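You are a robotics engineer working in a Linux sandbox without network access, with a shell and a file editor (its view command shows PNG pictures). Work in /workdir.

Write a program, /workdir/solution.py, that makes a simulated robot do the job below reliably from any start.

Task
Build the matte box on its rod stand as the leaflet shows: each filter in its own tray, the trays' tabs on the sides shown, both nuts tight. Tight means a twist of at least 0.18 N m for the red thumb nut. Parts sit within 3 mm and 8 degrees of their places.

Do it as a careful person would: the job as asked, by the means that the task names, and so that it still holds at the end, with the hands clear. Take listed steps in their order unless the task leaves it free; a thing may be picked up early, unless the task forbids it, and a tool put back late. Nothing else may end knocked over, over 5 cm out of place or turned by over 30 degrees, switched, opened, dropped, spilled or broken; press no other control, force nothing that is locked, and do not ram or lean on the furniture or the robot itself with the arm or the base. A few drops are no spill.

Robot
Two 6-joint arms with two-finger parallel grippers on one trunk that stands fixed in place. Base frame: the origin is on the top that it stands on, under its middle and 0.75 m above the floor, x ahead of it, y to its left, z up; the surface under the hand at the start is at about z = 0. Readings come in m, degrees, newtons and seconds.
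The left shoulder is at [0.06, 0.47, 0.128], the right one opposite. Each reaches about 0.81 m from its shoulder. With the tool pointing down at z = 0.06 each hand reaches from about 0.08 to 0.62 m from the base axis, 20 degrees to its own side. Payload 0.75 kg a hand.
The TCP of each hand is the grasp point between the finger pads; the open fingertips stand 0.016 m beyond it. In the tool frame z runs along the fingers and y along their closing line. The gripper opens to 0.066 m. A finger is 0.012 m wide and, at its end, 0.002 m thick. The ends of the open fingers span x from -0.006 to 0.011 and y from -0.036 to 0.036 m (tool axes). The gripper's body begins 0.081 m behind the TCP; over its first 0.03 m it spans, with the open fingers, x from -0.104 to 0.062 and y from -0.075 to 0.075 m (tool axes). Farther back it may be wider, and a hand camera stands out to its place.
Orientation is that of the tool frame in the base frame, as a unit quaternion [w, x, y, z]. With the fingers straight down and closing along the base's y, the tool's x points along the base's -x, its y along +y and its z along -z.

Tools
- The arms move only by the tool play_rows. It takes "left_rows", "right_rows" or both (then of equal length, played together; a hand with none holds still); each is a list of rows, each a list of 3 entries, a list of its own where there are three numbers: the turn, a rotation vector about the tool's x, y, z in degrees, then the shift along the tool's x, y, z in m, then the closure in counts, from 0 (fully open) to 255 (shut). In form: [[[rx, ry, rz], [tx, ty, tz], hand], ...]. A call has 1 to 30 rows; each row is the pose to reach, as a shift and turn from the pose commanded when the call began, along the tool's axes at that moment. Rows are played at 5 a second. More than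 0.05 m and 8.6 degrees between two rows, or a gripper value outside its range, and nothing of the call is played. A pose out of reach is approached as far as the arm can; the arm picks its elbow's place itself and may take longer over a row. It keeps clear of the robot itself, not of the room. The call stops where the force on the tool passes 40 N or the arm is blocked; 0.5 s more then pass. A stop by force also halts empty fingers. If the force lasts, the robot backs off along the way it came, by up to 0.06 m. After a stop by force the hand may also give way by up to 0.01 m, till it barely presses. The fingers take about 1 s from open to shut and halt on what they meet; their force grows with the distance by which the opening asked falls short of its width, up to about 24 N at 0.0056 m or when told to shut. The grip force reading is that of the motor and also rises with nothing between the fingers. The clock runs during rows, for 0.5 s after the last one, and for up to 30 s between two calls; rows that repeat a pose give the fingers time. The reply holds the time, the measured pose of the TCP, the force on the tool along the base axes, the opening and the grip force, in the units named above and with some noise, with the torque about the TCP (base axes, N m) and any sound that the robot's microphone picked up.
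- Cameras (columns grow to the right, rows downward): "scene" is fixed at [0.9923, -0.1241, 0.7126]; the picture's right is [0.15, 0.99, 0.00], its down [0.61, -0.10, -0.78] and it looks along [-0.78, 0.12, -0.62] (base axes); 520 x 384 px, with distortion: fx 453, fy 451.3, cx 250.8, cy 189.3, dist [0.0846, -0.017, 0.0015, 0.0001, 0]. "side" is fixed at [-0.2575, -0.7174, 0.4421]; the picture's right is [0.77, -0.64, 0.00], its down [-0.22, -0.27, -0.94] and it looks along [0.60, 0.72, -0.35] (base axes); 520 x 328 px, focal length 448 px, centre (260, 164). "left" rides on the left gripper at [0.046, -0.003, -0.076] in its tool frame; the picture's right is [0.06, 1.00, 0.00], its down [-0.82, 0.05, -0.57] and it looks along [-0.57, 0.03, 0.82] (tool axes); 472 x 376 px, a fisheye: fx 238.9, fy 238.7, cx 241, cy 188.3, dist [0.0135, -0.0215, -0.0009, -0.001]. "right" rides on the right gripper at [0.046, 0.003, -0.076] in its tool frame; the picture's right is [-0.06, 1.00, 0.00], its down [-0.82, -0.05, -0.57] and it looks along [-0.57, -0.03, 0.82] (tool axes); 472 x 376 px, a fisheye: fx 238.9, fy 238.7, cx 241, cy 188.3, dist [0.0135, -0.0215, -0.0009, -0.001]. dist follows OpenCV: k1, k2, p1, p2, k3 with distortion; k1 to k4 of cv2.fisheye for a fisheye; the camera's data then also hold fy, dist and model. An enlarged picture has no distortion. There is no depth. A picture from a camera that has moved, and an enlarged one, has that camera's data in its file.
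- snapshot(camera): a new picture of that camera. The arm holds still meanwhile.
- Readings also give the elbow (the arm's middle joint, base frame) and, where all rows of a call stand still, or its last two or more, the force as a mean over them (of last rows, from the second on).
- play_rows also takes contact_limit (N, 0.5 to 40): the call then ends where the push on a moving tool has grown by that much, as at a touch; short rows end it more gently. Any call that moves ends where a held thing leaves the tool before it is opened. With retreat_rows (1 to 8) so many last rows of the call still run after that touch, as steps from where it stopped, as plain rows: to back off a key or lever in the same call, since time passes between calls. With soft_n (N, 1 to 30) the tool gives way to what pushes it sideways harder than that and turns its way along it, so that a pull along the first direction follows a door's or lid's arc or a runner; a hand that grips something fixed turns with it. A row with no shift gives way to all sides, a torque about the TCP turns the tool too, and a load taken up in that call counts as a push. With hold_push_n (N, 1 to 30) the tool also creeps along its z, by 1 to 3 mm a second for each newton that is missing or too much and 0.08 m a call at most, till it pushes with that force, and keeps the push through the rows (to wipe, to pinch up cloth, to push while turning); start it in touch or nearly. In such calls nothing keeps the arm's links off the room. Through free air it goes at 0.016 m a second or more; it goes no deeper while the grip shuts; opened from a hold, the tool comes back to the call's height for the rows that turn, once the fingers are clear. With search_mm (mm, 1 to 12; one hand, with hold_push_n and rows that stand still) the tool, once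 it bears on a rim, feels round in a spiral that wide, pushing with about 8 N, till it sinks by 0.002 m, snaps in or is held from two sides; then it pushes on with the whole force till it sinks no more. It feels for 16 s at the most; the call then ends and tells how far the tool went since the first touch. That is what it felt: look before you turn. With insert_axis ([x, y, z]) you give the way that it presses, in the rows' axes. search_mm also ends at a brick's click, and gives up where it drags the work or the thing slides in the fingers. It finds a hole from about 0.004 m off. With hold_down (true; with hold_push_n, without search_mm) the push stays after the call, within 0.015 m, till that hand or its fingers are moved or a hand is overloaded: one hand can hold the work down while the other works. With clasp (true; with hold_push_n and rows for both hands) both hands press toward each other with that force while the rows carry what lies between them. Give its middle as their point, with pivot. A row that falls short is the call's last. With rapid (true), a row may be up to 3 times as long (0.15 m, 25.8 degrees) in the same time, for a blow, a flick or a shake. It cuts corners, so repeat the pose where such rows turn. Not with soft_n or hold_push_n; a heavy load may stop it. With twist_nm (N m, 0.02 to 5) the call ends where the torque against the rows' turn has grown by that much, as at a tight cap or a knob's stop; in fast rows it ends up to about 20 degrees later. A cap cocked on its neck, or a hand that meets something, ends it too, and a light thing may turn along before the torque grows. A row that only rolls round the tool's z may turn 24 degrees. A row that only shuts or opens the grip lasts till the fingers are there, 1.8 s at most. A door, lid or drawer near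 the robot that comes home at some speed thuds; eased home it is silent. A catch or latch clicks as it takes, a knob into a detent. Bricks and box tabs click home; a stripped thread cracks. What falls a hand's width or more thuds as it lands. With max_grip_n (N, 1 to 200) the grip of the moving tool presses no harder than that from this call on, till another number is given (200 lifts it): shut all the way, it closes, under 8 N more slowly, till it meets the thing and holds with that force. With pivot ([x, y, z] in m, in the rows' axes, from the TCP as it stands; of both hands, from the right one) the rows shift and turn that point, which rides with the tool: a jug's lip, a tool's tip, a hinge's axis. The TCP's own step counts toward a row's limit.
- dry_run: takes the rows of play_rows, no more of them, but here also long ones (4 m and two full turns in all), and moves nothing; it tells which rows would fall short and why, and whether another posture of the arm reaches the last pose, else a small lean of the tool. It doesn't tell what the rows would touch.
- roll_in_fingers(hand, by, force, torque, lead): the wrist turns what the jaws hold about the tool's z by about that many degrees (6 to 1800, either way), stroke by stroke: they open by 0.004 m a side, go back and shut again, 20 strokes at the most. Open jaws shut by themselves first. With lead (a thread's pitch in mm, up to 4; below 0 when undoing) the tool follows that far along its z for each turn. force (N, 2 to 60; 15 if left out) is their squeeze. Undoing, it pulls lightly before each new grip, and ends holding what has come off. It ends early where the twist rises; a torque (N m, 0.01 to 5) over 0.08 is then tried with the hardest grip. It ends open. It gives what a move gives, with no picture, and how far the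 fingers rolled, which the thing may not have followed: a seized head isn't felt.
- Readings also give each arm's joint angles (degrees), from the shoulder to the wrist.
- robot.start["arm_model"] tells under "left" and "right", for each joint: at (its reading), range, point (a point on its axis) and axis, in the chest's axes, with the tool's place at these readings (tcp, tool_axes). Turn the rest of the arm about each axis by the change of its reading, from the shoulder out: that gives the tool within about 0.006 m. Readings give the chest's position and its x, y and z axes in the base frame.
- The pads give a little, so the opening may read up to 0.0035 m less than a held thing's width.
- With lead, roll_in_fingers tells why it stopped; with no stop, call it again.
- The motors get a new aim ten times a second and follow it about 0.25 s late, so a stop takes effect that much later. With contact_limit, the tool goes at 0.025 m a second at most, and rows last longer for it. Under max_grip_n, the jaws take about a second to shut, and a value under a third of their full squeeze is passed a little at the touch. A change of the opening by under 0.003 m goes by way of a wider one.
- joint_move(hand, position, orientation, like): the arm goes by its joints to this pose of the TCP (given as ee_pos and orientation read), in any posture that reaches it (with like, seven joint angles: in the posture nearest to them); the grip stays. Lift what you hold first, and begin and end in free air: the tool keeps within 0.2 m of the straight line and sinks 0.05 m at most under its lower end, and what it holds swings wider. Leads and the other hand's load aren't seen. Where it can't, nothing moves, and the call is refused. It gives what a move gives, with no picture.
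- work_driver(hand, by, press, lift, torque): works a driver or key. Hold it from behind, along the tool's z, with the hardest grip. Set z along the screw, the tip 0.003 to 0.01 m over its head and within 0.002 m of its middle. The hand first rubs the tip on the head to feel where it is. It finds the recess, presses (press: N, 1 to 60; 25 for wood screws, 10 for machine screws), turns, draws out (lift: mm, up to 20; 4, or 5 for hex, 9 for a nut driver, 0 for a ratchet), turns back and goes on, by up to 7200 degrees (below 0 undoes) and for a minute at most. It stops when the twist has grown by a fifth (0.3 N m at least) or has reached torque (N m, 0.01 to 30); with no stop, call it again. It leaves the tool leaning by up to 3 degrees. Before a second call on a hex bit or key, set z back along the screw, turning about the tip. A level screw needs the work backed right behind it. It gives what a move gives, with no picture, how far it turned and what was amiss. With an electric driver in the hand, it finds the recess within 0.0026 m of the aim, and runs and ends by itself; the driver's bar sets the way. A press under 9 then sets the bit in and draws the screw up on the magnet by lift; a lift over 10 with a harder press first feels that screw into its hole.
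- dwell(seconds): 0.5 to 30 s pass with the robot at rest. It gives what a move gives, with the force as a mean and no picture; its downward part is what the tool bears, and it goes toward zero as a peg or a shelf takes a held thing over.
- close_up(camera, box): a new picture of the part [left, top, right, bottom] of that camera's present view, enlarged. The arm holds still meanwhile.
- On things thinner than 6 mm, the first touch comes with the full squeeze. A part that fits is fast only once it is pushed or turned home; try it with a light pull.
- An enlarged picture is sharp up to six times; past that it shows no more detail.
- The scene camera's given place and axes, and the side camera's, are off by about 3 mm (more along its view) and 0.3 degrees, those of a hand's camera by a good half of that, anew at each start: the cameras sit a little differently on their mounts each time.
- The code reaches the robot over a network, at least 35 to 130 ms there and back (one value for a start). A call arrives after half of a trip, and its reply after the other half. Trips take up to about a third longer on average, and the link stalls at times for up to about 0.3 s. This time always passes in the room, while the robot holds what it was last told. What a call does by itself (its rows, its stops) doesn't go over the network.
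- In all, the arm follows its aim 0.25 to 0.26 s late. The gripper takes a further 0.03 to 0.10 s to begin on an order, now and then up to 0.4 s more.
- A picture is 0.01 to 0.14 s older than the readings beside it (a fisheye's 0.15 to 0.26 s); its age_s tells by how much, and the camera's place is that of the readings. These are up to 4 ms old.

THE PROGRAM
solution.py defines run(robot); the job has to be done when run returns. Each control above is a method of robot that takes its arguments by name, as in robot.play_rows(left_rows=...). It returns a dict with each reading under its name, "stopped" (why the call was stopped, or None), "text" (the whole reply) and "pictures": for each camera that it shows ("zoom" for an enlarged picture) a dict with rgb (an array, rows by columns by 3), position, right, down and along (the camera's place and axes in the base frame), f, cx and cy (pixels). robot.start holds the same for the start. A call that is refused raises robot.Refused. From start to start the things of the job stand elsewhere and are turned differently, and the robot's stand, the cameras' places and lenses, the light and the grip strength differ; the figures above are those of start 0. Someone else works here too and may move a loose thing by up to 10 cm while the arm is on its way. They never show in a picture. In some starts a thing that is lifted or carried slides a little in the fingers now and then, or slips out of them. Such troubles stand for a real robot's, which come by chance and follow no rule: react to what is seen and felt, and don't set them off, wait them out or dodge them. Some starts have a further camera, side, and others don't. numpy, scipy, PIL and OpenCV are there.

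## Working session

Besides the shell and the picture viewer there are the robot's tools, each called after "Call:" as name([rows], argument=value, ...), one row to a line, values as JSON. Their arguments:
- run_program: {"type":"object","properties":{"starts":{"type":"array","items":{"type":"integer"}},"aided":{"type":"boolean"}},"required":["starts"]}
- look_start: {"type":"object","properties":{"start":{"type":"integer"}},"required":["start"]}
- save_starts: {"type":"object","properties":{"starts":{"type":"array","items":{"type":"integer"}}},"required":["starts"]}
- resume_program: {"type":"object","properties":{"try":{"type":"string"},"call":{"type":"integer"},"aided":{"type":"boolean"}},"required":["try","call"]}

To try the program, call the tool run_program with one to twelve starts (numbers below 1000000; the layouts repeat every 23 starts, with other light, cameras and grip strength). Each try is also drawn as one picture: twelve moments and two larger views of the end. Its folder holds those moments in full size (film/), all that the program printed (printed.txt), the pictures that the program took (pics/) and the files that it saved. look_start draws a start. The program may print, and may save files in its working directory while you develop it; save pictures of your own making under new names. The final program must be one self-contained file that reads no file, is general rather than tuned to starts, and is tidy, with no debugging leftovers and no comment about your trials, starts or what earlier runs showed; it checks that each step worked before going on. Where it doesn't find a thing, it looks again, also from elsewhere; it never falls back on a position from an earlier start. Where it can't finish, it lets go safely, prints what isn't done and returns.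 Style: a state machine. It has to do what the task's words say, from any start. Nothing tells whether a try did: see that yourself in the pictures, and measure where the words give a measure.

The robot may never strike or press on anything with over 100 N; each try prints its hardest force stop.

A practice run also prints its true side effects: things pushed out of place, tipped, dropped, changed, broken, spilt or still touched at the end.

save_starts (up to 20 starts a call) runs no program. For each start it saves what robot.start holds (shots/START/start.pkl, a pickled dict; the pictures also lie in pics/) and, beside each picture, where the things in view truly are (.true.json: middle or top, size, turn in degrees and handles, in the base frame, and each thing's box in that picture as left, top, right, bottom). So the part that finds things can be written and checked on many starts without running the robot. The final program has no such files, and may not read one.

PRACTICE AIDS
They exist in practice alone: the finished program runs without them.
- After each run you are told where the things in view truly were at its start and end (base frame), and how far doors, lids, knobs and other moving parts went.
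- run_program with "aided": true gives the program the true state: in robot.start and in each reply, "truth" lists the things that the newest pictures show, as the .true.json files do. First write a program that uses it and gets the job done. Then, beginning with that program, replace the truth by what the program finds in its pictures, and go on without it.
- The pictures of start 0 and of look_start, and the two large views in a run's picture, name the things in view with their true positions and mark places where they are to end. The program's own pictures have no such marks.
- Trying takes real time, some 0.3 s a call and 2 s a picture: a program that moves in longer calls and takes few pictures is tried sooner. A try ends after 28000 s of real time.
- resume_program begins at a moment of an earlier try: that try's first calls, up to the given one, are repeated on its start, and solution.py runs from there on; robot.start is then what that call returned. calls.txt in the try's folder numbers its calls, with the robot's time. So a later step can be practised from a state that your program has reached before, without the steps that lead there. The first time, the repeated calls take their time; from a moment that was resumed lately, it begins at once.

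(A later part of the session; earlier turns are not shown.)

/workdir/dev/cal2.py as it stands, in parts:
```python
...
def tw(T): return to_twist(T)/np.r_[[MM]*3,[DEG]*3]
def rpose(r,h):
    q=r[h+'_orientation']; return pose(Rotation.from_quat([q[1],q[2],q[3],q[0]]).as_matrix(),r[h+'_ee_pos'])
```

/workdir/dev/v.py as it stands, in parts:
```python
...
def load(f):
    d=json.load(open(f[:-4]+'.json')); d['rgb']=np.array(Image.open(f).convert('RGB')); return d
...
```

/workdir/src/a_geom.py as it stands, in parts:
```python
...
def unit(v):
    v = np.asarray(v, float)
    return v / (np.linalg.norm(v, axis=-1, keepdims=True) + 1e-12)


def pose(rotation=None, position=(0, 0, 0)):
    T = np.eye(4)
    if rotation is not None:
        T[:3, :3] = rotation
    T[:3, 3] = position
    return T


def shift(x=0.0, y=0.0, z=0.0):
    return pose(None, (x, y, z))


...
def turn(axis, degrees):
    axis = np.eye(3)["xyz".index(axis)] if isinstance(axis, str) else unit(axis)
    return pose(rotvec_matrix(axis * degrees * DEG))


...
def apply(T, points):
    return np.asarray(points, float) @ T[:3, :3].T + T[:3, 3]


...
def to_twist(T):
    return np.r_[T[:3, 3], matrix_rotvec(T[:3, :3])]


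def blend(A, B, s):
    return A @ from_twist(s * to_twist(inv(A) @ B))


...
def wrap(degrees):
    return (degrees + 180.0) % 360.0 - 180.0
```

View /workdir/view/a.png

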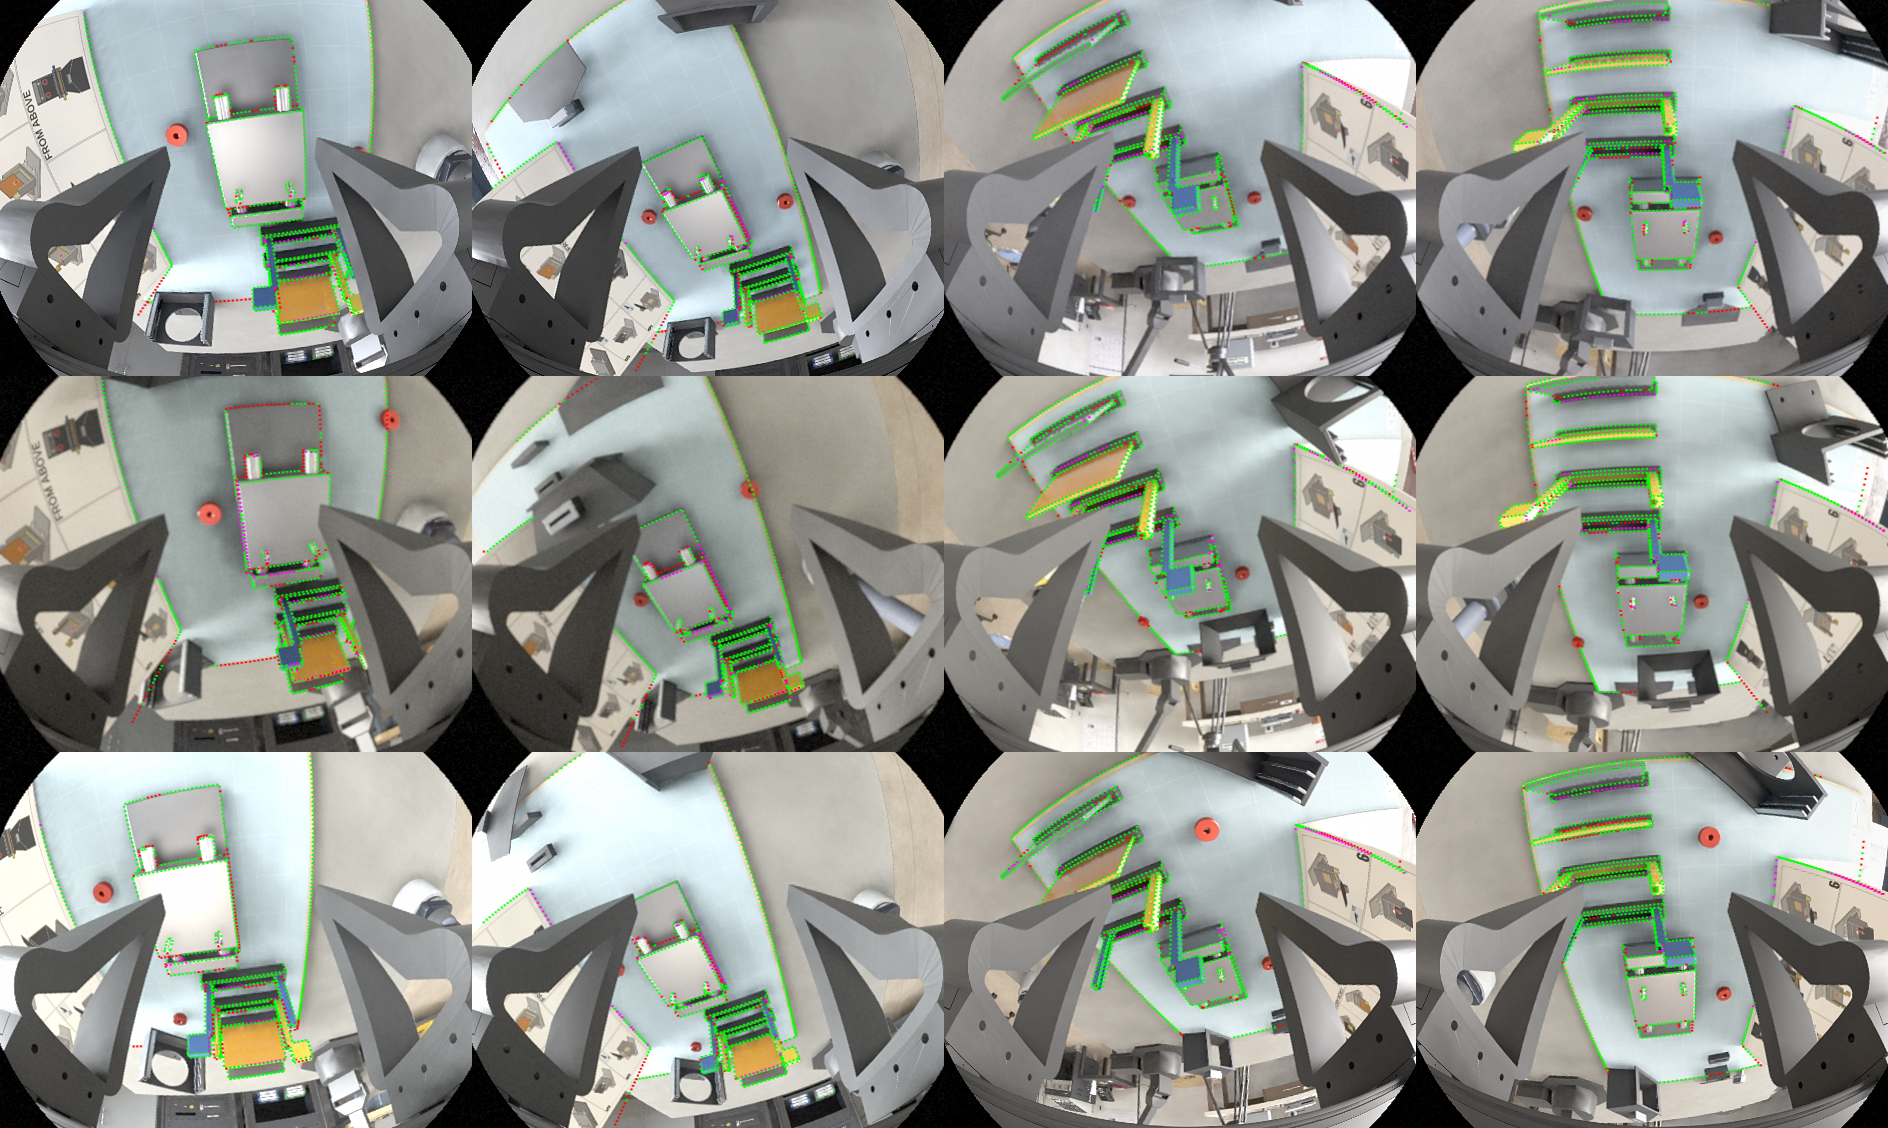

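```bash
cd /workdir && cat > /tmp/t4.py <<'EOF'
exec(open('/workdir/dev/cal2.py').read())
out=pickle.load(open('/tmp/fits.pkl','rb'))
IDX=[0,1,3,4,5,6]
def fk(am,q):
    T=shift(0,0,0.128); cols=[]
    for i in IDX:
        a=unit(am['axis'][i]); p=np.array(am['point'][i])
        cols.append((T[:3,:3]@a,apply(T,p)))
        T=T@shift(*p)@turn(a,q[i]-am['at'][i])@shift(*-p)
    u,_,vt=np.linalg.svd(np.array(am['tool_axes']).T)
    T=T@pose(u@vt,am['tcp'])
    J=np.array([np.r_[T[:3,:3].T@np.cross(a,T[:3,3]-p),T[:3,:3].T@a] for a,p in cols]).T
    return T,J,cols
if __name__=='__main__':
  for s,(rows,am) in out.items():
    for hand in('right','left'):
        print(s,hand); qp=None
        for h,r,Tr,Tt,C,sup,cmd in rows:
            if h!=hand: continue
            q=np.array(r[h+'_joint angles']); T,J,cols=fk(am[h],q)
            dq=np.linalg.solve(J,to_twist(inv(Tr)@Tt))/DEG
            dc=np.linalg.solve(J,to_twist(inv(pose(cmd[1],cmd[0]))@Tr))/DEG
            sg='' if qp is None else ''.join('+' if d>.3 else '-' if d<-.3 else '0' for d in (q-qp)[IDX]); qp=q
            if s!=16: print(q[IDX].round(0),sg,'true-read',dq.round(1),'read-cmd',dc.round(1),'fk',np.round(gap(T,Tr)[0]*1000,1))
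EOF
python3 /tmp/t4.py
```

```text
0 right
[ 55.  13.  79.  -0.  88. -34.]  true-read [-0.4  1.6 -2.7 -0.6  3.5  4. ] read-cmd [-0.3  0.5  0.1 -0.1 -0.3  0.5] fk 1.0
[ 55.  13.  79.   0.  88. -34.] 00000- true-read [-0.5  1.6 -2.6 -0.5  3.5  3.9] read-cmd [-0.3  0.4  0.   0.1 -0.2 -0.1] fk 1.2
[ 55.  13.  79.  -0.  88. -34.] 000000 true-read [-1.   1.2 -2.1 -0.   3.   3.2] read-cmd [-0.3  0.4  0.  -0.1 -0.1  0. ] fk 0.5
[ 86.  21.  65. -15.  96.  99.] ++--++ true-read [-0.8  1.3 -2.9 -0.3  3.7  3.4] read-cmd [ 0.1 -0.4  0.4 -0.7  0.1  0. ] fk 0.4
[ 56.   9.  71.  -1. 102. -26.] --+++- true-read [ 0.4  1.1 -2.3 -1.4  3.1  5. ] read-cmd [ 0.1 -0.9  1.1 -0.1 -0.4  0.3] fk 1.0
[ 22. -10. 106.  14.  81. -80.] --++-- true-read [-0.2  1.3 -2.  -0.9  3.   4.6] read-cmd [-0.2 -0.1  0.2  0.6 -0.2  0. ] fk 0.9
[76.  7. 85. -3. 83. 21.] ++--++ true-read [-0.8  1.  -1.9 -0.3  3.1  3.6] read-cmd [ 0.3 -0.6  1.  -0.6 -0.4  0.2] fk 0.6
[ 62.  -9.  95.  -1.  99. -12.] --+++- true-read [-0.3  1.3 -2.  -0.9  2.8  4.3] read-cmd [ 0.2 -0.3 -0.1  0.1  0.2  0.2] fk 1.0
[ 62.  45.  13.  -6. 125. -54.] -+--+- true-read [ -0.4  23.6 -46.2  -2.3  25.6   0.8] read-cmd [-0.1  2.4 -4.8 -0.1  2.4 -0.5] fk 1.1
[ 71.  20.  59.   8. 105.  73.] +-++-+ true-read [-0.5  2.1 -3.5 -0.8  3.9  4.3] read-cmd [ 0.1 -0.1  0.8 -0.1  0.6 -0.4] fk 0.5
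[ 64.  24.  54. -10. 114. -44.] -+--+- true-read [-0.5  2.1 -3.8 -0.8  3.8  3.5] read-cmd [ 0.3  0.3 -0.   0.3  1.1 -0.5] fk 0.7
[ 62.  -9. 102.   0.  83.  -3.] --++-+ true-read [-0.5  0.9 -2.6 -1.1  4.5  2.3] read-cmd [ 0.  -0.6 -0.  -0.1  1.4 -0.8] fk 0.7
[ 49. -24. 115.   4.  78. -19.] --++-- true-read [-0.1  1.3 -2.4 -1.1  3.5  4.5] read-cmd [-0.4 -0.7 -0.5 -0.   1.9 -0.7] fk 1.3
[ 34.  -4. 100.  12.  80. -70.] -+-++- true-read [-0.2  1.5 -2.1 -0.7  3.   4.4] read-cmd [-0.4 -1.   0.4 -0.1  1.4 -0.4] fk 1.1
[ 56.  -4. 100.   5.  79. -37.] +-+--+ true-read [-0.8  1.4 -2.2 -0.4  3.5  3.7] read-cmd [-0.4 -1.1  0.9  0.5  1.4 -0.9] fk 1.2
[75. 10. 78.  3. 94. 82.] ++--++ true-read [-0.9  1.8 -3.1 -0.5  4.1  3.8] read-cmd [ 0.2 -1.4  1.3 -0.3  0.8 -0.4] fk 0.2
[ 44.   4.  90.   4.  86. -69.] --+0-- true-read [-0.2  1.8 -2.7 -0.7  3.4  4.1] read-cmd [-0.2 -0.9  0.1  0.3  1.4 -0.4] fk 1.3
[ 65.  38.  28.   4. 125.  10.] ++-+++ true-read [-0.8  0.4 -0.9 -1.   2.8  2.9] read-cmd [-0.1  0.  -0.1  0.  -0.1 -0.2] fk 0.6
[ 65.  39.  27.   2. 125.   2.] 0+--0- true-read [-0.3  3.6 -7.  -0.6  5.3  4.7] read-cmd [-0.1 -0.3  0.4  0.  -0.3 -0.3] fk 0.6
0 left
[ 62.  14.  69.   1. 107.   9.]  true-read [ 0.4 -0.6  0.4  1.2 -1.7 -0.1] read-cmd [-0.4  0.2 -0.2 -0.3  0.  -0. ] fk 1.7
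[ 30.   1.  93.  12.  85. -81.] --++-- true-read [-0.3 -1.1  0.8  1.  -1.2 -0.7] read-cmd [-0.1  0.9 -0.8  0.3 -0.1  0.2] fk 2.3
[ 62.  10.  65.  12. 107.  83.] ++-+++ true-read [ 0.4 -0.3 -0.2  0.8 -1.6  0.2] read-cmd [ 0.  -0.6  1.  -0.5 -0.2 -0.4] fk 0.5
[ 60.  29.  36.   7. 126.  33.] -+--+- true-read [ 0.5 -0.6  0.7  1.2 -2.   0.4] read-cmd [-0.1  0.6 -1.  -0.   0.6 -0.2] fk 1.1
[ 64.  35.  37.  -8. 121. -31.] +++--- true-read [ 0.  -0.9  1.   1.6 -1.9 -0.1] read-cmd [-0.4  1.3 -2.7 -0.3  1.  -0.5] fk 2.0
[ 36.   4.  91.  14.  82. -76.] --++-- true-read [-0.2 -1.   0.9  1.1 -1.4 -0.7] read-cmd [-0.   1.7 -1.3  0.5  0.  -0.4] fk 2.1
[ 57.  -3.  99.   6.  71. -26.] +-+--+ true-read [ 0.4 -1.3  1.   1.  -1.9 -0.2] read-cmd [-0.5  0.9 -0.5  0.3 -0.2 -1.1] fk 2.2
[63.  7. 84. 11. 93. 73.] ++-+++ true-read [ 0.  -0.2 -0.4  1.2 -1.3 -0.1] read-cmd [-0.2 -0.1  0.2 -0.3  0.1 -0.6] fk 0.5
[ 55.  14.  74.  -2.  94. -61.] -+--+- true-read [ 0.1 -1.1  1.1  1.3 -1.7 -0.4] read-cmd [-0.1  0.6 -0.5  0.3  0.1 -0.4] fk 2.9
[ 82.  -7. 105. -11.  79.  72.] +-+--+ true-read [ 0.9 -0.3 -0.2  1.  -1.1  0.1] read-cmd [-0.4  0.4  0.1 -0.1 -0.4 -0.8] fk 0.8
[ 54.   5.  85.  -2.  92. -40.] -+-++- true-read [ 0.3 -1.1  1.   1.1 -1.7 -0.3] read-cmd [-0.4  0.3 -0.3  0.3  0.  -0.5] fk 2.4
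[ 60.   8.  78.  -3. 110.  -9.] ++--++ true-read [ 0.3 -0.6  0.3  1.3 -1.5 -0.2] read-cmd [-0.5  0.  -0.1 -0.5 -0.2 -1. ] fk 2.0
[ 41.  -4. 101.   9.  78. -59.] --++-- true-read [ 0.1 -1.3  1.1  1.  -1.7 -0.5] read-cmd [-0.2  1.3 -1.1  0.2 -0.  -0.3] fk 2.3
[ 53.  18.  62.   2.  99. -42.] ++--++ true-read [ 0.  -1.2  1.3  1.3 -1.9 -0.4] read-cmd [-0.5  0.2 -0.4  0.2  0.1 -0.8] fk 2.2
[ 78.  26.  53.   5. 101.  87.] ++-+++ true-read [-0.7 -0.4 -0.7  2.2 -1.1 -0.8] read-cmd [-0.1  0.   0.1 -0.6  0.4 -0.8] fk 0.6
[60.  7. 84. 11. 95. 62.] --++-- true-read [-0.3 -0.1 -0.3  1.6 -1.2 -0.5] read-cmd [ 0.   0.4  0.1 -0.2 -0.1 -0.1] fk 0.8
12 right
[ 56.  13.  79.  -0.  89. -34.]  true-read [-2.6 -0.2 -1.1  4.7  2.8 -0.3] read-cmd [-0.   0.5  0.1 -0.1  0.1  0.7] fk 0.6
[ 56.  13.  79.   0.  89. -34.] 000000 true-read [-2.9 -0.5 -0.6  5.   2.5 -0.6] read-cmd [-0.   0.5  0.1 -0.   0.1  0.5] fk 0.7
[ 56.  13.  79.   0.  88. -34.] 000000 true-read [-3.4 -0.5 -0.7  5.4  2.6 -0.6] read-cmd [-0.1  0.4  0.1  0.1 -0.   0.2] fk 0.7
[ 87.  22.  64. -15.  97.  99.] ++--++ true-read [-2.7  0.1 -2.2  5.1  3.5 -0.4] read-cmd [ 0.5  0.1 -0.5 -0.7  0.6 -0.2] fk 0.6
[ 62.   4.  78.  -1. 101. -20.] --+++- true-read [-3.1 -0.1 -1.4  4.7  3.  -0.6] read-cmd [ 0.3  0.1  1.1 -0.3 -0.6  0.2] fk 0.6
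[ 26. -19. 115.  14.  81. -76.] --++-- true-read [-2.8  1.3 -3.4  3.8  4.4 -0.4] read-cmd [-0.5 -0.2  0.3  0.4  0.  -0.6] fk 0.7
[80.  6. 86. -3. 84. 24.] ++--++ true-read [-2.  -1.3  0.2  4.2  2.   0.5] read-cmd [ 0.  -0.3  0.1 -0.5  0.2 -0.2] fk 0.7
[ 71. -12.  98.  -1.  99.  -3.] --+++- true-read [-3.3 -0.7 -1.2  4.5  3.1 -1. ] read-cmd [ 0.5  0.2 -0.4 -0.4 -0.1  0.6] fk 0.1
[ 67.  41.  20.  -6. 123. -53.] -+--+- true-read [-2.7  1.9 -5.4  4.9  4.8 -0.2] read-cmd [ 0.5 -0.2 -0.4 -0.3  0.5  0.4] fk 0.6
[ 76.  18.  62.   7. 102.  78.] +-++-+ true-read [-2.6  0.1 -1.8  4.8  3.6  0.1] read-cmd [-0.1  0.8 -0.2 -0.6  0.  -0.2] fk 0.4
[ 70.  19.  62.  -9. 111. -37.] -+0-+- true-read [-2.7 -0.6 -1.   4.5  2.6 -0.4] read-cmd [ 0.4  0.9 -0.2 -0.3  0.   0.6] fk 0.6
[ 70. -12. 106.  -1.  82.   6.] --++-+ true-read [-2.8 -0.9 -0.5  4.6  2.5 -0.3] read-cmd [-0.3  0.2 -0.2 -0.4 -0.1 -0.3] fk 0.7
[ 60. -29. 120.   1.  77.  -8.] --++-- true-read [-3.6 -0.7 -0.9  5.1  2.8 -1.2] read-cmd [ 0.4 -0.2 -0.2 -0.3 -0.   0.7] fk 0.6
[ 40. -10. 108.  12.  76. -66.] -+-+-- true-read [-3.1  0.7 -1.8  4.9  3.3 -0.8] read-cmd [-0.2 -0.4  0.6  0.2 -0.3 -0.3] fk 0.9
[ 63.  -8. 105.   4.  76. -29.] ++---+ true-read [-3.3 -0.5 -1.   5.2  3.2 -1.1] read-cmd [-0.3 -0.4  0.7 -0.3 -0.5 -0.4] fk 0.8
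[77. 10. 78.  3. 92. 84.] ++--++ true-read [-2.6  0.2 -1.9  4.7  3.7 -0. ] read-cmd [ 0.  -0.7  0.9 -0.5 -0.2 -0.1] fk 0.5
[ 49.  -1.  97.   3.  82. -63.] --+0-- true-read [-3.   0.5 -1.8  4.9  3.2 -0.9] read-cmd [ 0.3  0.1  0.1  0.1 -0.1  0.5] fk 0.6
[ 71.  39.  26.   7. 126.  23.] ++-+++ true-read [-2.5 -3.2  4.2  4.4 -0.3 -0.3] read-cmd [ 0.   0.2 -0.5 -0.   0.3  0.2] fk 0.4
[ 71.  39.  29.   1. 126.   3.] 0-+-0- true-read [-2.5 -0.5 -0.9  4.9  2.4  0.6] read-cmd [ 0.   0.2 -0.4 -0.   0.3  0.2] fk 0.5
12 left
[ 69.   9.  75.   2. 106.  15.]  true-read [ 1.8 -0.2 -0.9 -1.9 -1.9  2.5] read-cmd [ 0.2 -0.8  0.6 -0.6  0.3  0.5] fk 0.9
[ 34.  -8. 102.  12.  83. -77.] --++-- true-read [ 1.7 -0.8  0.  -2.4 -1.9  2.2] read-cmd [-0.4 -0.2  0.4  0.3 -0.1 -0.3] fk 1.8
[ 69.   5.  71.  12. 104.  90.] ++-+++ true-read [ 1.8 -0.5 -0.5 -2.1 -2.1  2.8] read-cmd [-0.1 -0.5  1.  -0.5 -0.5 -0.2] fk 0.8
[ 65.  27.  39.   4. 126.  18.] -+--+- true-read [ 1.8  0.  -1.3 -2.  -1.7  2.7] read-cmd [ 0.  -0.2  0.3 -0.1 -0.1 -0.1] fk 0.7
[ 70.  28.  48.  -6. 117. -24.] +++--- true-read [ 1.5 -0.1 -1.  -1.6 -1.9  2.5] read-cmd [-0.4  0.2 -0.3 -0.3 -0.2 -0.3] fk 1.5
[ 41.  -4. 100.  13.  80. -71.] --++-- true-read [ 1.7 -0.7 -0.  -2.2 -2.   2.2] read-cmd [ 0.1  0.5 -0.1  0.2 -0.3  0.1] fk 1.9
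[ 64.  -8. 104.   4.  70. -18.] +-+--+ true-read [ 1.8 -0.6 -0.5 -1.9 -1.9  2.1] read-cmd [-0.3  0.3  0.1 -0.  -0.  -0.6] fk 1.4
[70.  3. 90. 11. 90. 80.] ++-+++ true-read [ 1.7 -0.6 -0.5 -1.9 -2.1  2.6] read-cmd [-0.4 -0.   0.3 -0.4 -0.  -0.8] fk 1.0
[ 61.   8.  81.  -2.  92. -55.] -+--+- true-read [ 1.7 -0.4 -0.5 -1.8 -1.9  2.3] read-cmd [-0.3 -0.1  0.5  0.1 -0.6 -0.5] fk 2.2
[ 82.  -7. 105. -11.  79.  72.] +-+--+ true-read [ 2.3 -0.3 -0.9 -2.  -1.7  2.6] read-cmd [-0.5  0.5 -0.1  0.1 -0.5 -0.6] fk 0.5
[ 60.   0.  91.  -1.  91. -33.] -+-++- true-read [ 2.  -0.5 -0.5 -2.  -1.9  2.5] read-cmd [-0.3 -0.4  0.6  0.  -0.4 -0.5] fk 1.7
[ 66.   3.  84.  -0. 108.  -2.] ++-+++ true-read [ 1.7 -0.1 -1.  -1.7 -1.7  2.4] read-cmd [-0.8 -0.6  1.2 -0.3 -0.6 -1.2] fk 1.3
[ 47. -11. 108.   9.  76. -54.] --++-- true-read [ 2.  -0.8  0.  -2.3 -2.1  2.4] read-cmd [-0.7  0.6 -0.1  0.3 -0.5 -1. ] fk 1.8
[ 59.  11.  71.   2.  96. -37.] ++--++ true-read [ 1.6 -0.4 -0.5 -1.9 -1.9  2.3] read-cmd [-0.7 -0.8  1.5  0.4 -0.9 -1. ] fk 1.7
[ 78.  26.  54.   5. 101.  87.] ++-+++ true-read [ 1.  -0.5 -0.5 -1.2 -2.3  2.1] read-cmd [-0.2  0.1  0.  -0.4  0.2 -0.8] fk 0.8
[66.  3. 89. 11. 92. 68.] --++-- true-read [ 1.6 -0.5 -0.4 -1.8 -2.2  2.4] read-cmd [-0.2  0.6  0.1 -0.4 -0.4 -0.4] fk 0.3
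16 right
16 left
```

```bash
cd /workdir && cat > /tmp/t5.py <<'EOF'
__name__='x'
exec(open('/tmp/t4.py').read())
def feats(am,q,sg,kind):
    T,J,cols=fk(am,q); F=[J*DEG]; W=[np.full(6,3.0)]
    if 'm' in kind: F.append(np.diag([MM]*3+[DEG]*3)); W.append([.5,.5,.5,.15,.15,.15])
    if 'g' in kind:
        # gravity torque ~ masses at elbow, wrist, hand
        pts=[(1,cols[2][1],1.0),(2,cols[4][1],0.9),(5,apply(T,[0,0,-.11]),0.9)]
        tau=np.array([sum(m*np.cross(P-p,[0,0,-9.8])@a for k,P,m in pts if k>=j) for j,(a,p) in enumerate(cols)])
        F.append(J*DEG*tau); W.append(np.full(6,.5))
    if 'b' in kind: F.append(J*DEG*sg); W.append(np.full(6,.5))
    if 's' in kind: F.append(J*DEG*(q[IDX]-np.array([60,5,80,0,95,0]))/57); W.append(np.full(6,1.))
    if 'B' in kind:
        Rm=T[:3,:3].T; P=T[:3,3]-cols[0][1]
        F.append(np.array([np.r_[Rm@a*MM,0,0,0] for a in np.eye(3)]+[np.r_[Rm@np.cross(a,P),Rm@a]*DEG for a in np.eye(3)[:2]]).T); W.append([3,3,3,.5,.5])
    return np.hstack(F),np.concatenate(W),T
for kind in('','m','mg','mb','ms','mB','mgb','mgbB'):
  print('==',kind); allr=[]
  for s,(rows,am) in out.items():
    for hand in('right','left'):
        qp=None; A=[];Y=[];Wt=[]; sg=np.zeros(6); Rs=[]
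        for h,r,Tr,Tt,C,sup,cmd in rows:
            if h!=hand: continue
            q=np.array(r[h+'_joint angles'])
            if qp is not None: d=(q-qp)[IDX]; sg=np.where(abs(d)>.5,np.sign(d),sg)
            qp=q
            F,W,T=feats(am[h],q,sg,kind); A.append(F); Y.append(to_twist(inv(Tr)@Tt)); Wt.append(np.linalg.inv(C+np.diag([.5*MM]*3+[.1*DEG]*3)**2)); Rs.append(T[:3,:3])
        w=np.ones(len(A))
        for it in range(5):
            H=np.diag(1/W**2)+sum(k*a.T@wt@a for a,wt,k in zip(A,Wt,w)); x=np.linalg.solve(H,sum(k*a.T@wt@y for a,wt,y,k in zip(A,Wt,Y,w)))
            res=np.array([y-a@x for a,y in zip(A,Y)]); chi=np.array([r@wt@r for r,wt in zip(res,Wt)]); w=1/(1+chi/20)
        res=np.array([np.r_[R@r[:3],R@r[3:]] for R,r in zip(Rs,res)])/np.r_[[MM]*3,[DEG]*3]; ok=chi<60; allr.append(res[ok])
        if kind in('m','mgb'): print(s,hand,x[:6].round(1),x[12:].round(2),'n',ok.sum(),len(ok),'chi',np.median(chi).round(1))
  print('rms',np.sqrt((np.vstack(allr)**2).mean(0)).round(2))
EOF
python3 /tmp/t5.py
```

```text
== 
rms [1.96 1.52 1.1  0.25 0.41 0.23]
== m
0 right [-0.3  1.1 -1.7 -0.8  2.8  4.2] [] n 17 19 chi 9.2
0 left [ 0.1 -0.7  0.8  1.  -1.9 -0.4] [] n 16 16 chi 7.8
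12 right [-2.4 -0.5 -0.7  4.4  2.5  0.1] [] n 19 19 chi 15.5
12 left [ 1.8 -0.5 -0.1 -2.2 -2.4  2.5] [] n 16 16 chi 7.0
16 right [-2.5 -0.1 -0.8  5.   2.3 -0.7] [] n 18 19 chi 14.9
16 left [ 2.4  0.4 -1.  -4.8 -1.2 -1.5] [] n 15 16 chi 8.2
rms [1.68 1.11 1.15 0.24 0.38 0.2 ]
== mg
rms [1.69 1.06 1.27 0.24 0.4  0.2 ]
== mb
rms [1.67 1.16 1.29 0.24 0.38 0.21]
== ms
rms [1.65 1.06 1.28 0.23 0.37 0.19]
== mB
rms [1.32 0.89 1.02 0.19 0.31 0.18]
== mgb
0 right [-0.4  1.3 -0.6 -0.8  2.9  4.1] [ 0.   -0.02 -0.25 -0.    0.81 -0.   -0.15 -0.05 -0.07 -0.12 -0.05 -0.2 ] n 18 19 chi 8.9
0 left [ 0.1 -1.   1.3  1.1 -1.8 -0.4] [ 0.    0.03 -0.12  0.72  0.26  0.   -0.    0.05  0.07 -0.04  0.03 -0.01] n 16 16 chi 4.7
12 right [-2.4 -0.9 -3.2  4.4  2.7  0. ] [ 0.    0.06  0.44  0.35 -0.13  0.    0.04 -0.11 -0.09 -0.09 -0.09  0.  ] n 19 19 chi 10.5
12 left [ 1.8 -0.6 -0.5 -2.1 -2.3  2.5] [ 0.    0.01  0.06  0.81  0.42 -0.   -0.02  0.03  0.06  0.02  0.03  0.02] n 16 16 chi 6.6
16 right [-2.5 -0.4 -3.4  5.   2.6 -0.8] [ 0.    0.05  0.44  0.44  0.36  0.    0.03 -0.03  0.    0.   -0.01  0.  ] n 18 19 chi 13.0
16 left [ 2.3  0.5 -1.1 -4.7 -1.1 -1.5] [ 0.   -0.01 -0.    0.65 -0.08 -0.    0.   -0.04  0.01  0.04 -0.03 -0.  ] n 16 16 chi 8.2
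rms [1.66 1.13 1.26 0.24 0.38 0.21]
== mgbB
rms [1.27 0.84 0.97 0.2  0.31 0.17]
```

```bash
cd /workdir
cat > src/e_kin.py <<'EOF'
# ---------------------------------------------------------------- the arms' geometry

def rot_y(a):
    return np.array([[np.cos(a), 0, np.sin(a)], [0, 1, 0], [-np.sin(a), 0, np.cos(a)]])


def rot_z(a):
    return np.array([[np.cos(a), -np.sin(a), 0], [np.sin(a), np.cos(a), 0], [0, 0, 1]])


class Kinematics:
    """Six joints (radians): waist, shoulder, elbow, forearm roll, wrist pitch, wrist roll."""

    MOVING = [0, 1, 3, 4, 5, 6]

    def __init__(self, model, chest):
        points = np.array(model["point"]) + chest
        self.shoulder, elbow, wrist = points[1], points[3], points[5]
        self.upper = np.linalg.norm(elbow - self.shoulder)
        self.fore = np.linalg.norm(wrist - elbow)
        self.hand = np.linalg.norm(np.array(model["tcp"]) + chest - wrist)
        side = np.sign(model["axis"][0][2])
        self.signs = np.array([side, 1, 1, side, 1, side])
        self.limits = np.sort(np.array(model["range"])[self.MOVING] * self.signs[:, None], axis=1) * DEG
        at = self.from_reading(model["at"])
        out = (elbow - self.shoulder) @ rot_z(at[0])
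        self.crank = np.arctan2(out[0], out[2]) - at[1]

    def from_reading(self, angles):
        return np.array(angles, float)[self.MOVING] * self.signs * DEG

    def frames(self, q):
        """The elbow, the wrist, the joints' axes and the tool's pose."""
        waist = rot_z(q[0])
        forearm = waist @ rot_y(q[1] + q[2])
        rolled = forearm @ rot_z(q[3])
        R = rolled @ rot_y(q[4]) @ rot_z(q[5])
        elbow = self.shoulder + self.upper * (waist @ rot_y(q[1] + self.crank))[:, 2]
        wrist = elbow + self.fore * forearm[:, 2]
        axes = np.array([UP, waist[:, 1], waist[:, 1], forearm[:, 2], rolled[:, 1], R[:, 2]])
        return elbow, wrist, axes, pose(R, wrist + self.hand * R[:, 2])

    def forward(self, q):
        return self.frames(q)[3]

    def jacobian(self, q):
        """The tool's shift and turn (base axes) for a turn of each joint."""
        elbow, wrist, axes, T = self.frames(q)
        centres = np.array([self.shoulder, self.shoulder, elbow, wrist, wrist, wrist])
        return np.vstack([np.cross(axes, T[:3, 3] - centres).T, axes.T])

    def inverse(self, T, near=None):
        """The joints for a pose, whatever their limits, or None where the arm is too short."""
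        x, y, z = T[:3, 3] - self.hand * T[:3, 2] - self.shoulder
        reach2 = x * x + y * y + z * z
        bend = (reach2 - self.upper ** 2 - self.fore ** 2) / (2 * self.upper * self.fore)
        if abs(bend) > 1:
            return None
        bend = np.arccos(bend)
        upper = np.arctan2(np.hypot(x, y), z) - np.arctan2(self.fore * np.sin(bend), self.upper + self.fore * np.cos(bend))
        waist = np.arctan2(y, x)
        W = (rot_z(waist) @ rot_y(upper + bend)).T @ T[:3, :3]
        q = np.array([waist, upper - self.crank, bend + self.crank, np.arctan2(W[1, 2], W[0, 2]),
                      np.arccos(np.clip(W[2, 2], -1, 1)), np.arctan2(W[2, 1], -W[2, 0])])
        if near is not None:
            q = near + wrap((q - near) / DEG) * DEG
        return q

    def ease(self, q):
        """How far (degrees) a posture is from the joints' limits, the stretched arm and the straight wrist."""
        if q is None:
            return -90.0
        room = np.r_[q - self.limits[:, 0], self.limits[:, 1] - q, (q[2] - self.crank - 14 * DEG) / 2, q[4] - 15 * DEG]
        return room.min() / DEG


EOF
cat > /tmp/t6.py <<'EOF'
exec(open('/workdir/dev/cal2.py').read())
for s in (0,12):
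    recs,am=pickle.load(open(f'/workdir/runs/011_start{s}/recs.pkl','rb'))
    for hand in('left','right'):
        K=Kinematics(am[hand],np.array([0,0,.128])); print(K.shoulder,K.upper,K.fore,K.hand,K.crank/DEG,K.signs)
        E=[];D=[]
        for h,r,c,cmd in recs:
            if h!=hand: continue
            q=K.from_reading(r[h+'_joint angles']); T=rpose(r,h); E.append(tw(inv(T)@K.forward(q))); D.append((K.inverse(T,q)-q)/DEG)
        print(np.mean(E,0),np.std(E,0)); print(np.mean(D,0),np.std(D,0))
EOF
python3 /tmp/t6.py
cat > solution.py <<'EOF'
exec(open('/workdir/dev/cal2.py').read())
def run(robot):
    st=robot.start; out=[]
    for h in('right',):
        K=Kinematics(st['arm_model'][h],np.array([0,0,.128])); cmd=rpose(st,h)
        def go(Ts,hold=1):
            nonlocal cmd
            rows=[[list(tw(inv(cmd)@T)[3:]),list((inv(cmd)@T)[:3,3]),0] for T in Ts]; rows+=[rows[-1]]*hold
            r=robot.play_rows(**{h+'_rows':[[[float(x) for x in a],[float(x) for x in b],c] for a,b,c in rows]}); cmd=Ts[-1]
            return r
        def rec(tag,r): out.append((tag,K.inverse(cmd),{k:v for k,v in r.items() if k not in('truth','pictures')}))
        T=shift(.28,-.1,.24)@turn('y',180-15)
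        r=go([blend(cmd,T,k/8) for k in range(1,9)],3); rec('start',r)
        for k in range(3): rec('dwell',robot.dwell(seconds=3))
        q0=K.inverse(T)
        for amp in(0.2,):
            for n in list(range(1,9))+list(range(7,-9,-1))+list(range(-7,1)):
                rec('all',go([K.forward(q0+n*amp*DEG*np.array([1,1,-1,1,1,1]))],1))
        for k in range(2): rec('dwell',robot.dwell(seconds=5))
        for sgn in(1,-1,1,-1):
            d=sgn*4*DEG*np.array([1,1,-1,1,1,1])
            go([K.forward(q0+d*k/3) for k in(1,2,3)],0); rec('ret%d'%sgn,go([K.forward(q0+d*k/3) for k in(2,1,0)],0))
            rec('dwell',robot.dwell(seconds=0.5)); rec('dwell',robot.dwell(seconds=1)); rec('dwell',robot.dwell(seconds=4))
    pickle.dump((out,st['arm_model']),open('recs.pkl','wb'))
EOF
```

```text
[0.06  0.47  0.128] 0.3059192867408003 0.3000186827515913 0.1997499937421776 11.215307583121227 [-1.  1.  1. -1.  1. -1.]
[ 0.15  -0.004 -0.052  0.014  0.038  0.055] [0.277 0.223 0.231 0.06  0.053 0.049]
[-0.013 -0.019  0.043  0.03  -0.034 -0.059] [0.039 0.086 0.116 0.058 0.087 0.065]
[ 0.06  -0.47   0.128] 0.3058413641089119 0.30009296892796405 0.19974255931072876 11.214994475596448 [1. 1. 1. 1. 1. 1.]
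[ 0.078 -0.056  0.033  0.009  0.052 -0.039] [0.229 0.189 0.293 0.063 0.055 0.057]
[-0.005 -0.065  0.111  0.026 -0.08   0.04 ] [0.04  0.182 0.343 0.067 0.19  0.076]
[0.06  0.47  0.128] 0.30585638786855507 0.2999699151581705 0.19974368575752274 11.236110643719837 [-1.  1.  1. -1.  1. -1.]
[-0.007 -0.019 -0.049  0.001  0.05   0.05 ] [0.189 0.182 0.308 0.057 0.059 0.047]
[ 0.001 -0.014  0.029  0.009 -0.03  -0.042] [0.038 0.051 0.083 0.061 0.07  0.063]
[ 0.06  -0.47   0.128] 0.3058856158762618 0.29993922717777344 0.19973464897208 11.232445297874346 [1. 1. 1. 1. 1. 1.]
[ 0.165  0.007 -0.013 -0.006  0.076 -0.036] [0.163 0.286 0.269 0.047 0.065 0.073]
[ 0.002 -0.025  0.038  0.007 -0.081  0.037] [0.052 0.042 0.061 0.063 0.055 0.084]
```

Call:
run_program(starts=[0,12], aided=true)

```text
start 0: the program ran to its end; ended at 94 s after 58 calls; force stops 0; side effects: none; picture: runs/012_start0/film.png
truly, at the start (base frame, m): filter housing middle [0.484, 0.279, 0.064], turned -92.0 degrees; blue filter tray middle [0.256, 0.08, 0.076], turned -90.0 degrees; yellow filter tray middle [0.234, 0.138, 0.076], turned 90.0 degrees; grey square filter middle [0.245, 0.242, 0.061], turned -90.0 degrees; orange square filter middle [0.245, 0.192, 0.061], turned -90.0 degrees; lens hood middle [0.156, -0.339, 0.072], turned -105.0 degrees; top flag middle [0.415, -0.342, 0.035], turned -90.0 degrees; red thumb nut middle [0.385, -0.092, 0.018], turned -67.0 degrees; red thumb nut middle [0.169, -0.033, 0.018], turned 107.0 degrees; rod stand middle [0.295, -0.075, 0.042], turned -90.0 degrees; matte box kit board middle [0.405, -0.07, 0.024], turned -90.0 degrees; matte box leaflet middle [0.566, -0.07, 0.144], turned -90.0 degrees
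truly, at the end (base frame, m): filter housing middle [0.484, 0.279, 0.064], turned -92.0 degrees; blue filter tray middle [0.256, 0.08, 0.076], turned -90.0 degrees; yellow filter tray middle [0.234, 0.138, 0.076], turned 90.0 degrees; grey square filter middle [0.245, 0.242, 0.061], turned -90.0 degrees; orange square filter middle [0.245, 0.192, 0.061], turned -90.0 degrees; lens hood middle [0.156, -0.339, 0.072], turned -105.0 degrees; top flag middle [0.415, -0.342, 0.035], turned -90.0 degrees; red thumb nut middle [0.385, -0.092, 0.018], turned -67.0 degrees; red thumb nut middle [0.169, -0.033, 0.018], turned 107.0 degrees; rod stand middle [0.295, -0.075, 0.042], turned -90.0 degrees; matte box kit board middle [0.405, -0.07, 0.024], turned -90.0 degrees; matte box leaflet middle [0.566, -0.07, 0.144], turned -90.0 degrees

start 12: the program ran to its end; ended at 93 s after 58 calls; force stops 0; side effects: none; picture: runs/012_start12/film.png
truly, at the start (base frame, m): filter housing middle [0.447, 0.235, 0.064], turned -62.0 degrees; blue filter tray middle [0.206, 0.08, 0.076], turned -90.0 degrees; yellow filter tray middle [0.184, 0.138, 0.076], turned 90.0 degrees; grey square filter middle [0.195, 0.242, 0.061], turned -90.0 degrees; orange square filter middle [0.195, 0.192, 0.061], turned -90.0 degrees; lens hood middle [0.293, -0.254, 0.072], turned 92.0 degrees; top flag middle [0.224, -0.397, 0.008], turned 88.0 degrees; red thumb nut middle [0.101, -0.169, 0.018], turned 121.0 degrees; red thumb nut middle [0.328, -0.067, 0.018], turned 42.0 degrees; matte box leaflet middle [0.516, -0.07, 0.144], turned -90.0 degrees; rod stand middle [0.245, -0.075, 0.042], turned -90.0 degrees; matte box kit board middle [0.355, -0.07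, 0.024], turned -90.0 degrees
truly, at the end (base frame, m): filter housing middle [0.447, 0.235, 0.064], turned -62.0 degrees; blue filter tray middle [0.206, 0.08, 0.076], turned -90.0 degrees; yellow filter tray middle [0.184, 0.138, 0.076], turned 90.0 degrees; grey square filter middle [0.195, 0.242, 0.061], turned -90.0 degrees; orange square filter middle [0.195, 0.192, 0.061], turned -90.0 degrees; lens hood middle [0.293, -0.254, 0.072], turned 92.0 degrees; top flag middle [0.224, -0.397, 0.008], turned 88.0 degrees; red thumb nut middle [0.101, -0.169, 0.018], turned 121.0 degrees; red thumb nut middle [0.328, -0.067, 0.018], turned 42.0 degrees; rod stand middle [0.245, -0.075, 0.042], turned -90.0 degrees; matte box kit board middle [0.355, -0.07, 0.024], turned -90.0 degrees; matte box leaflet middle [0.516, -0.07, 0.144], turned -90.0 degrees
```

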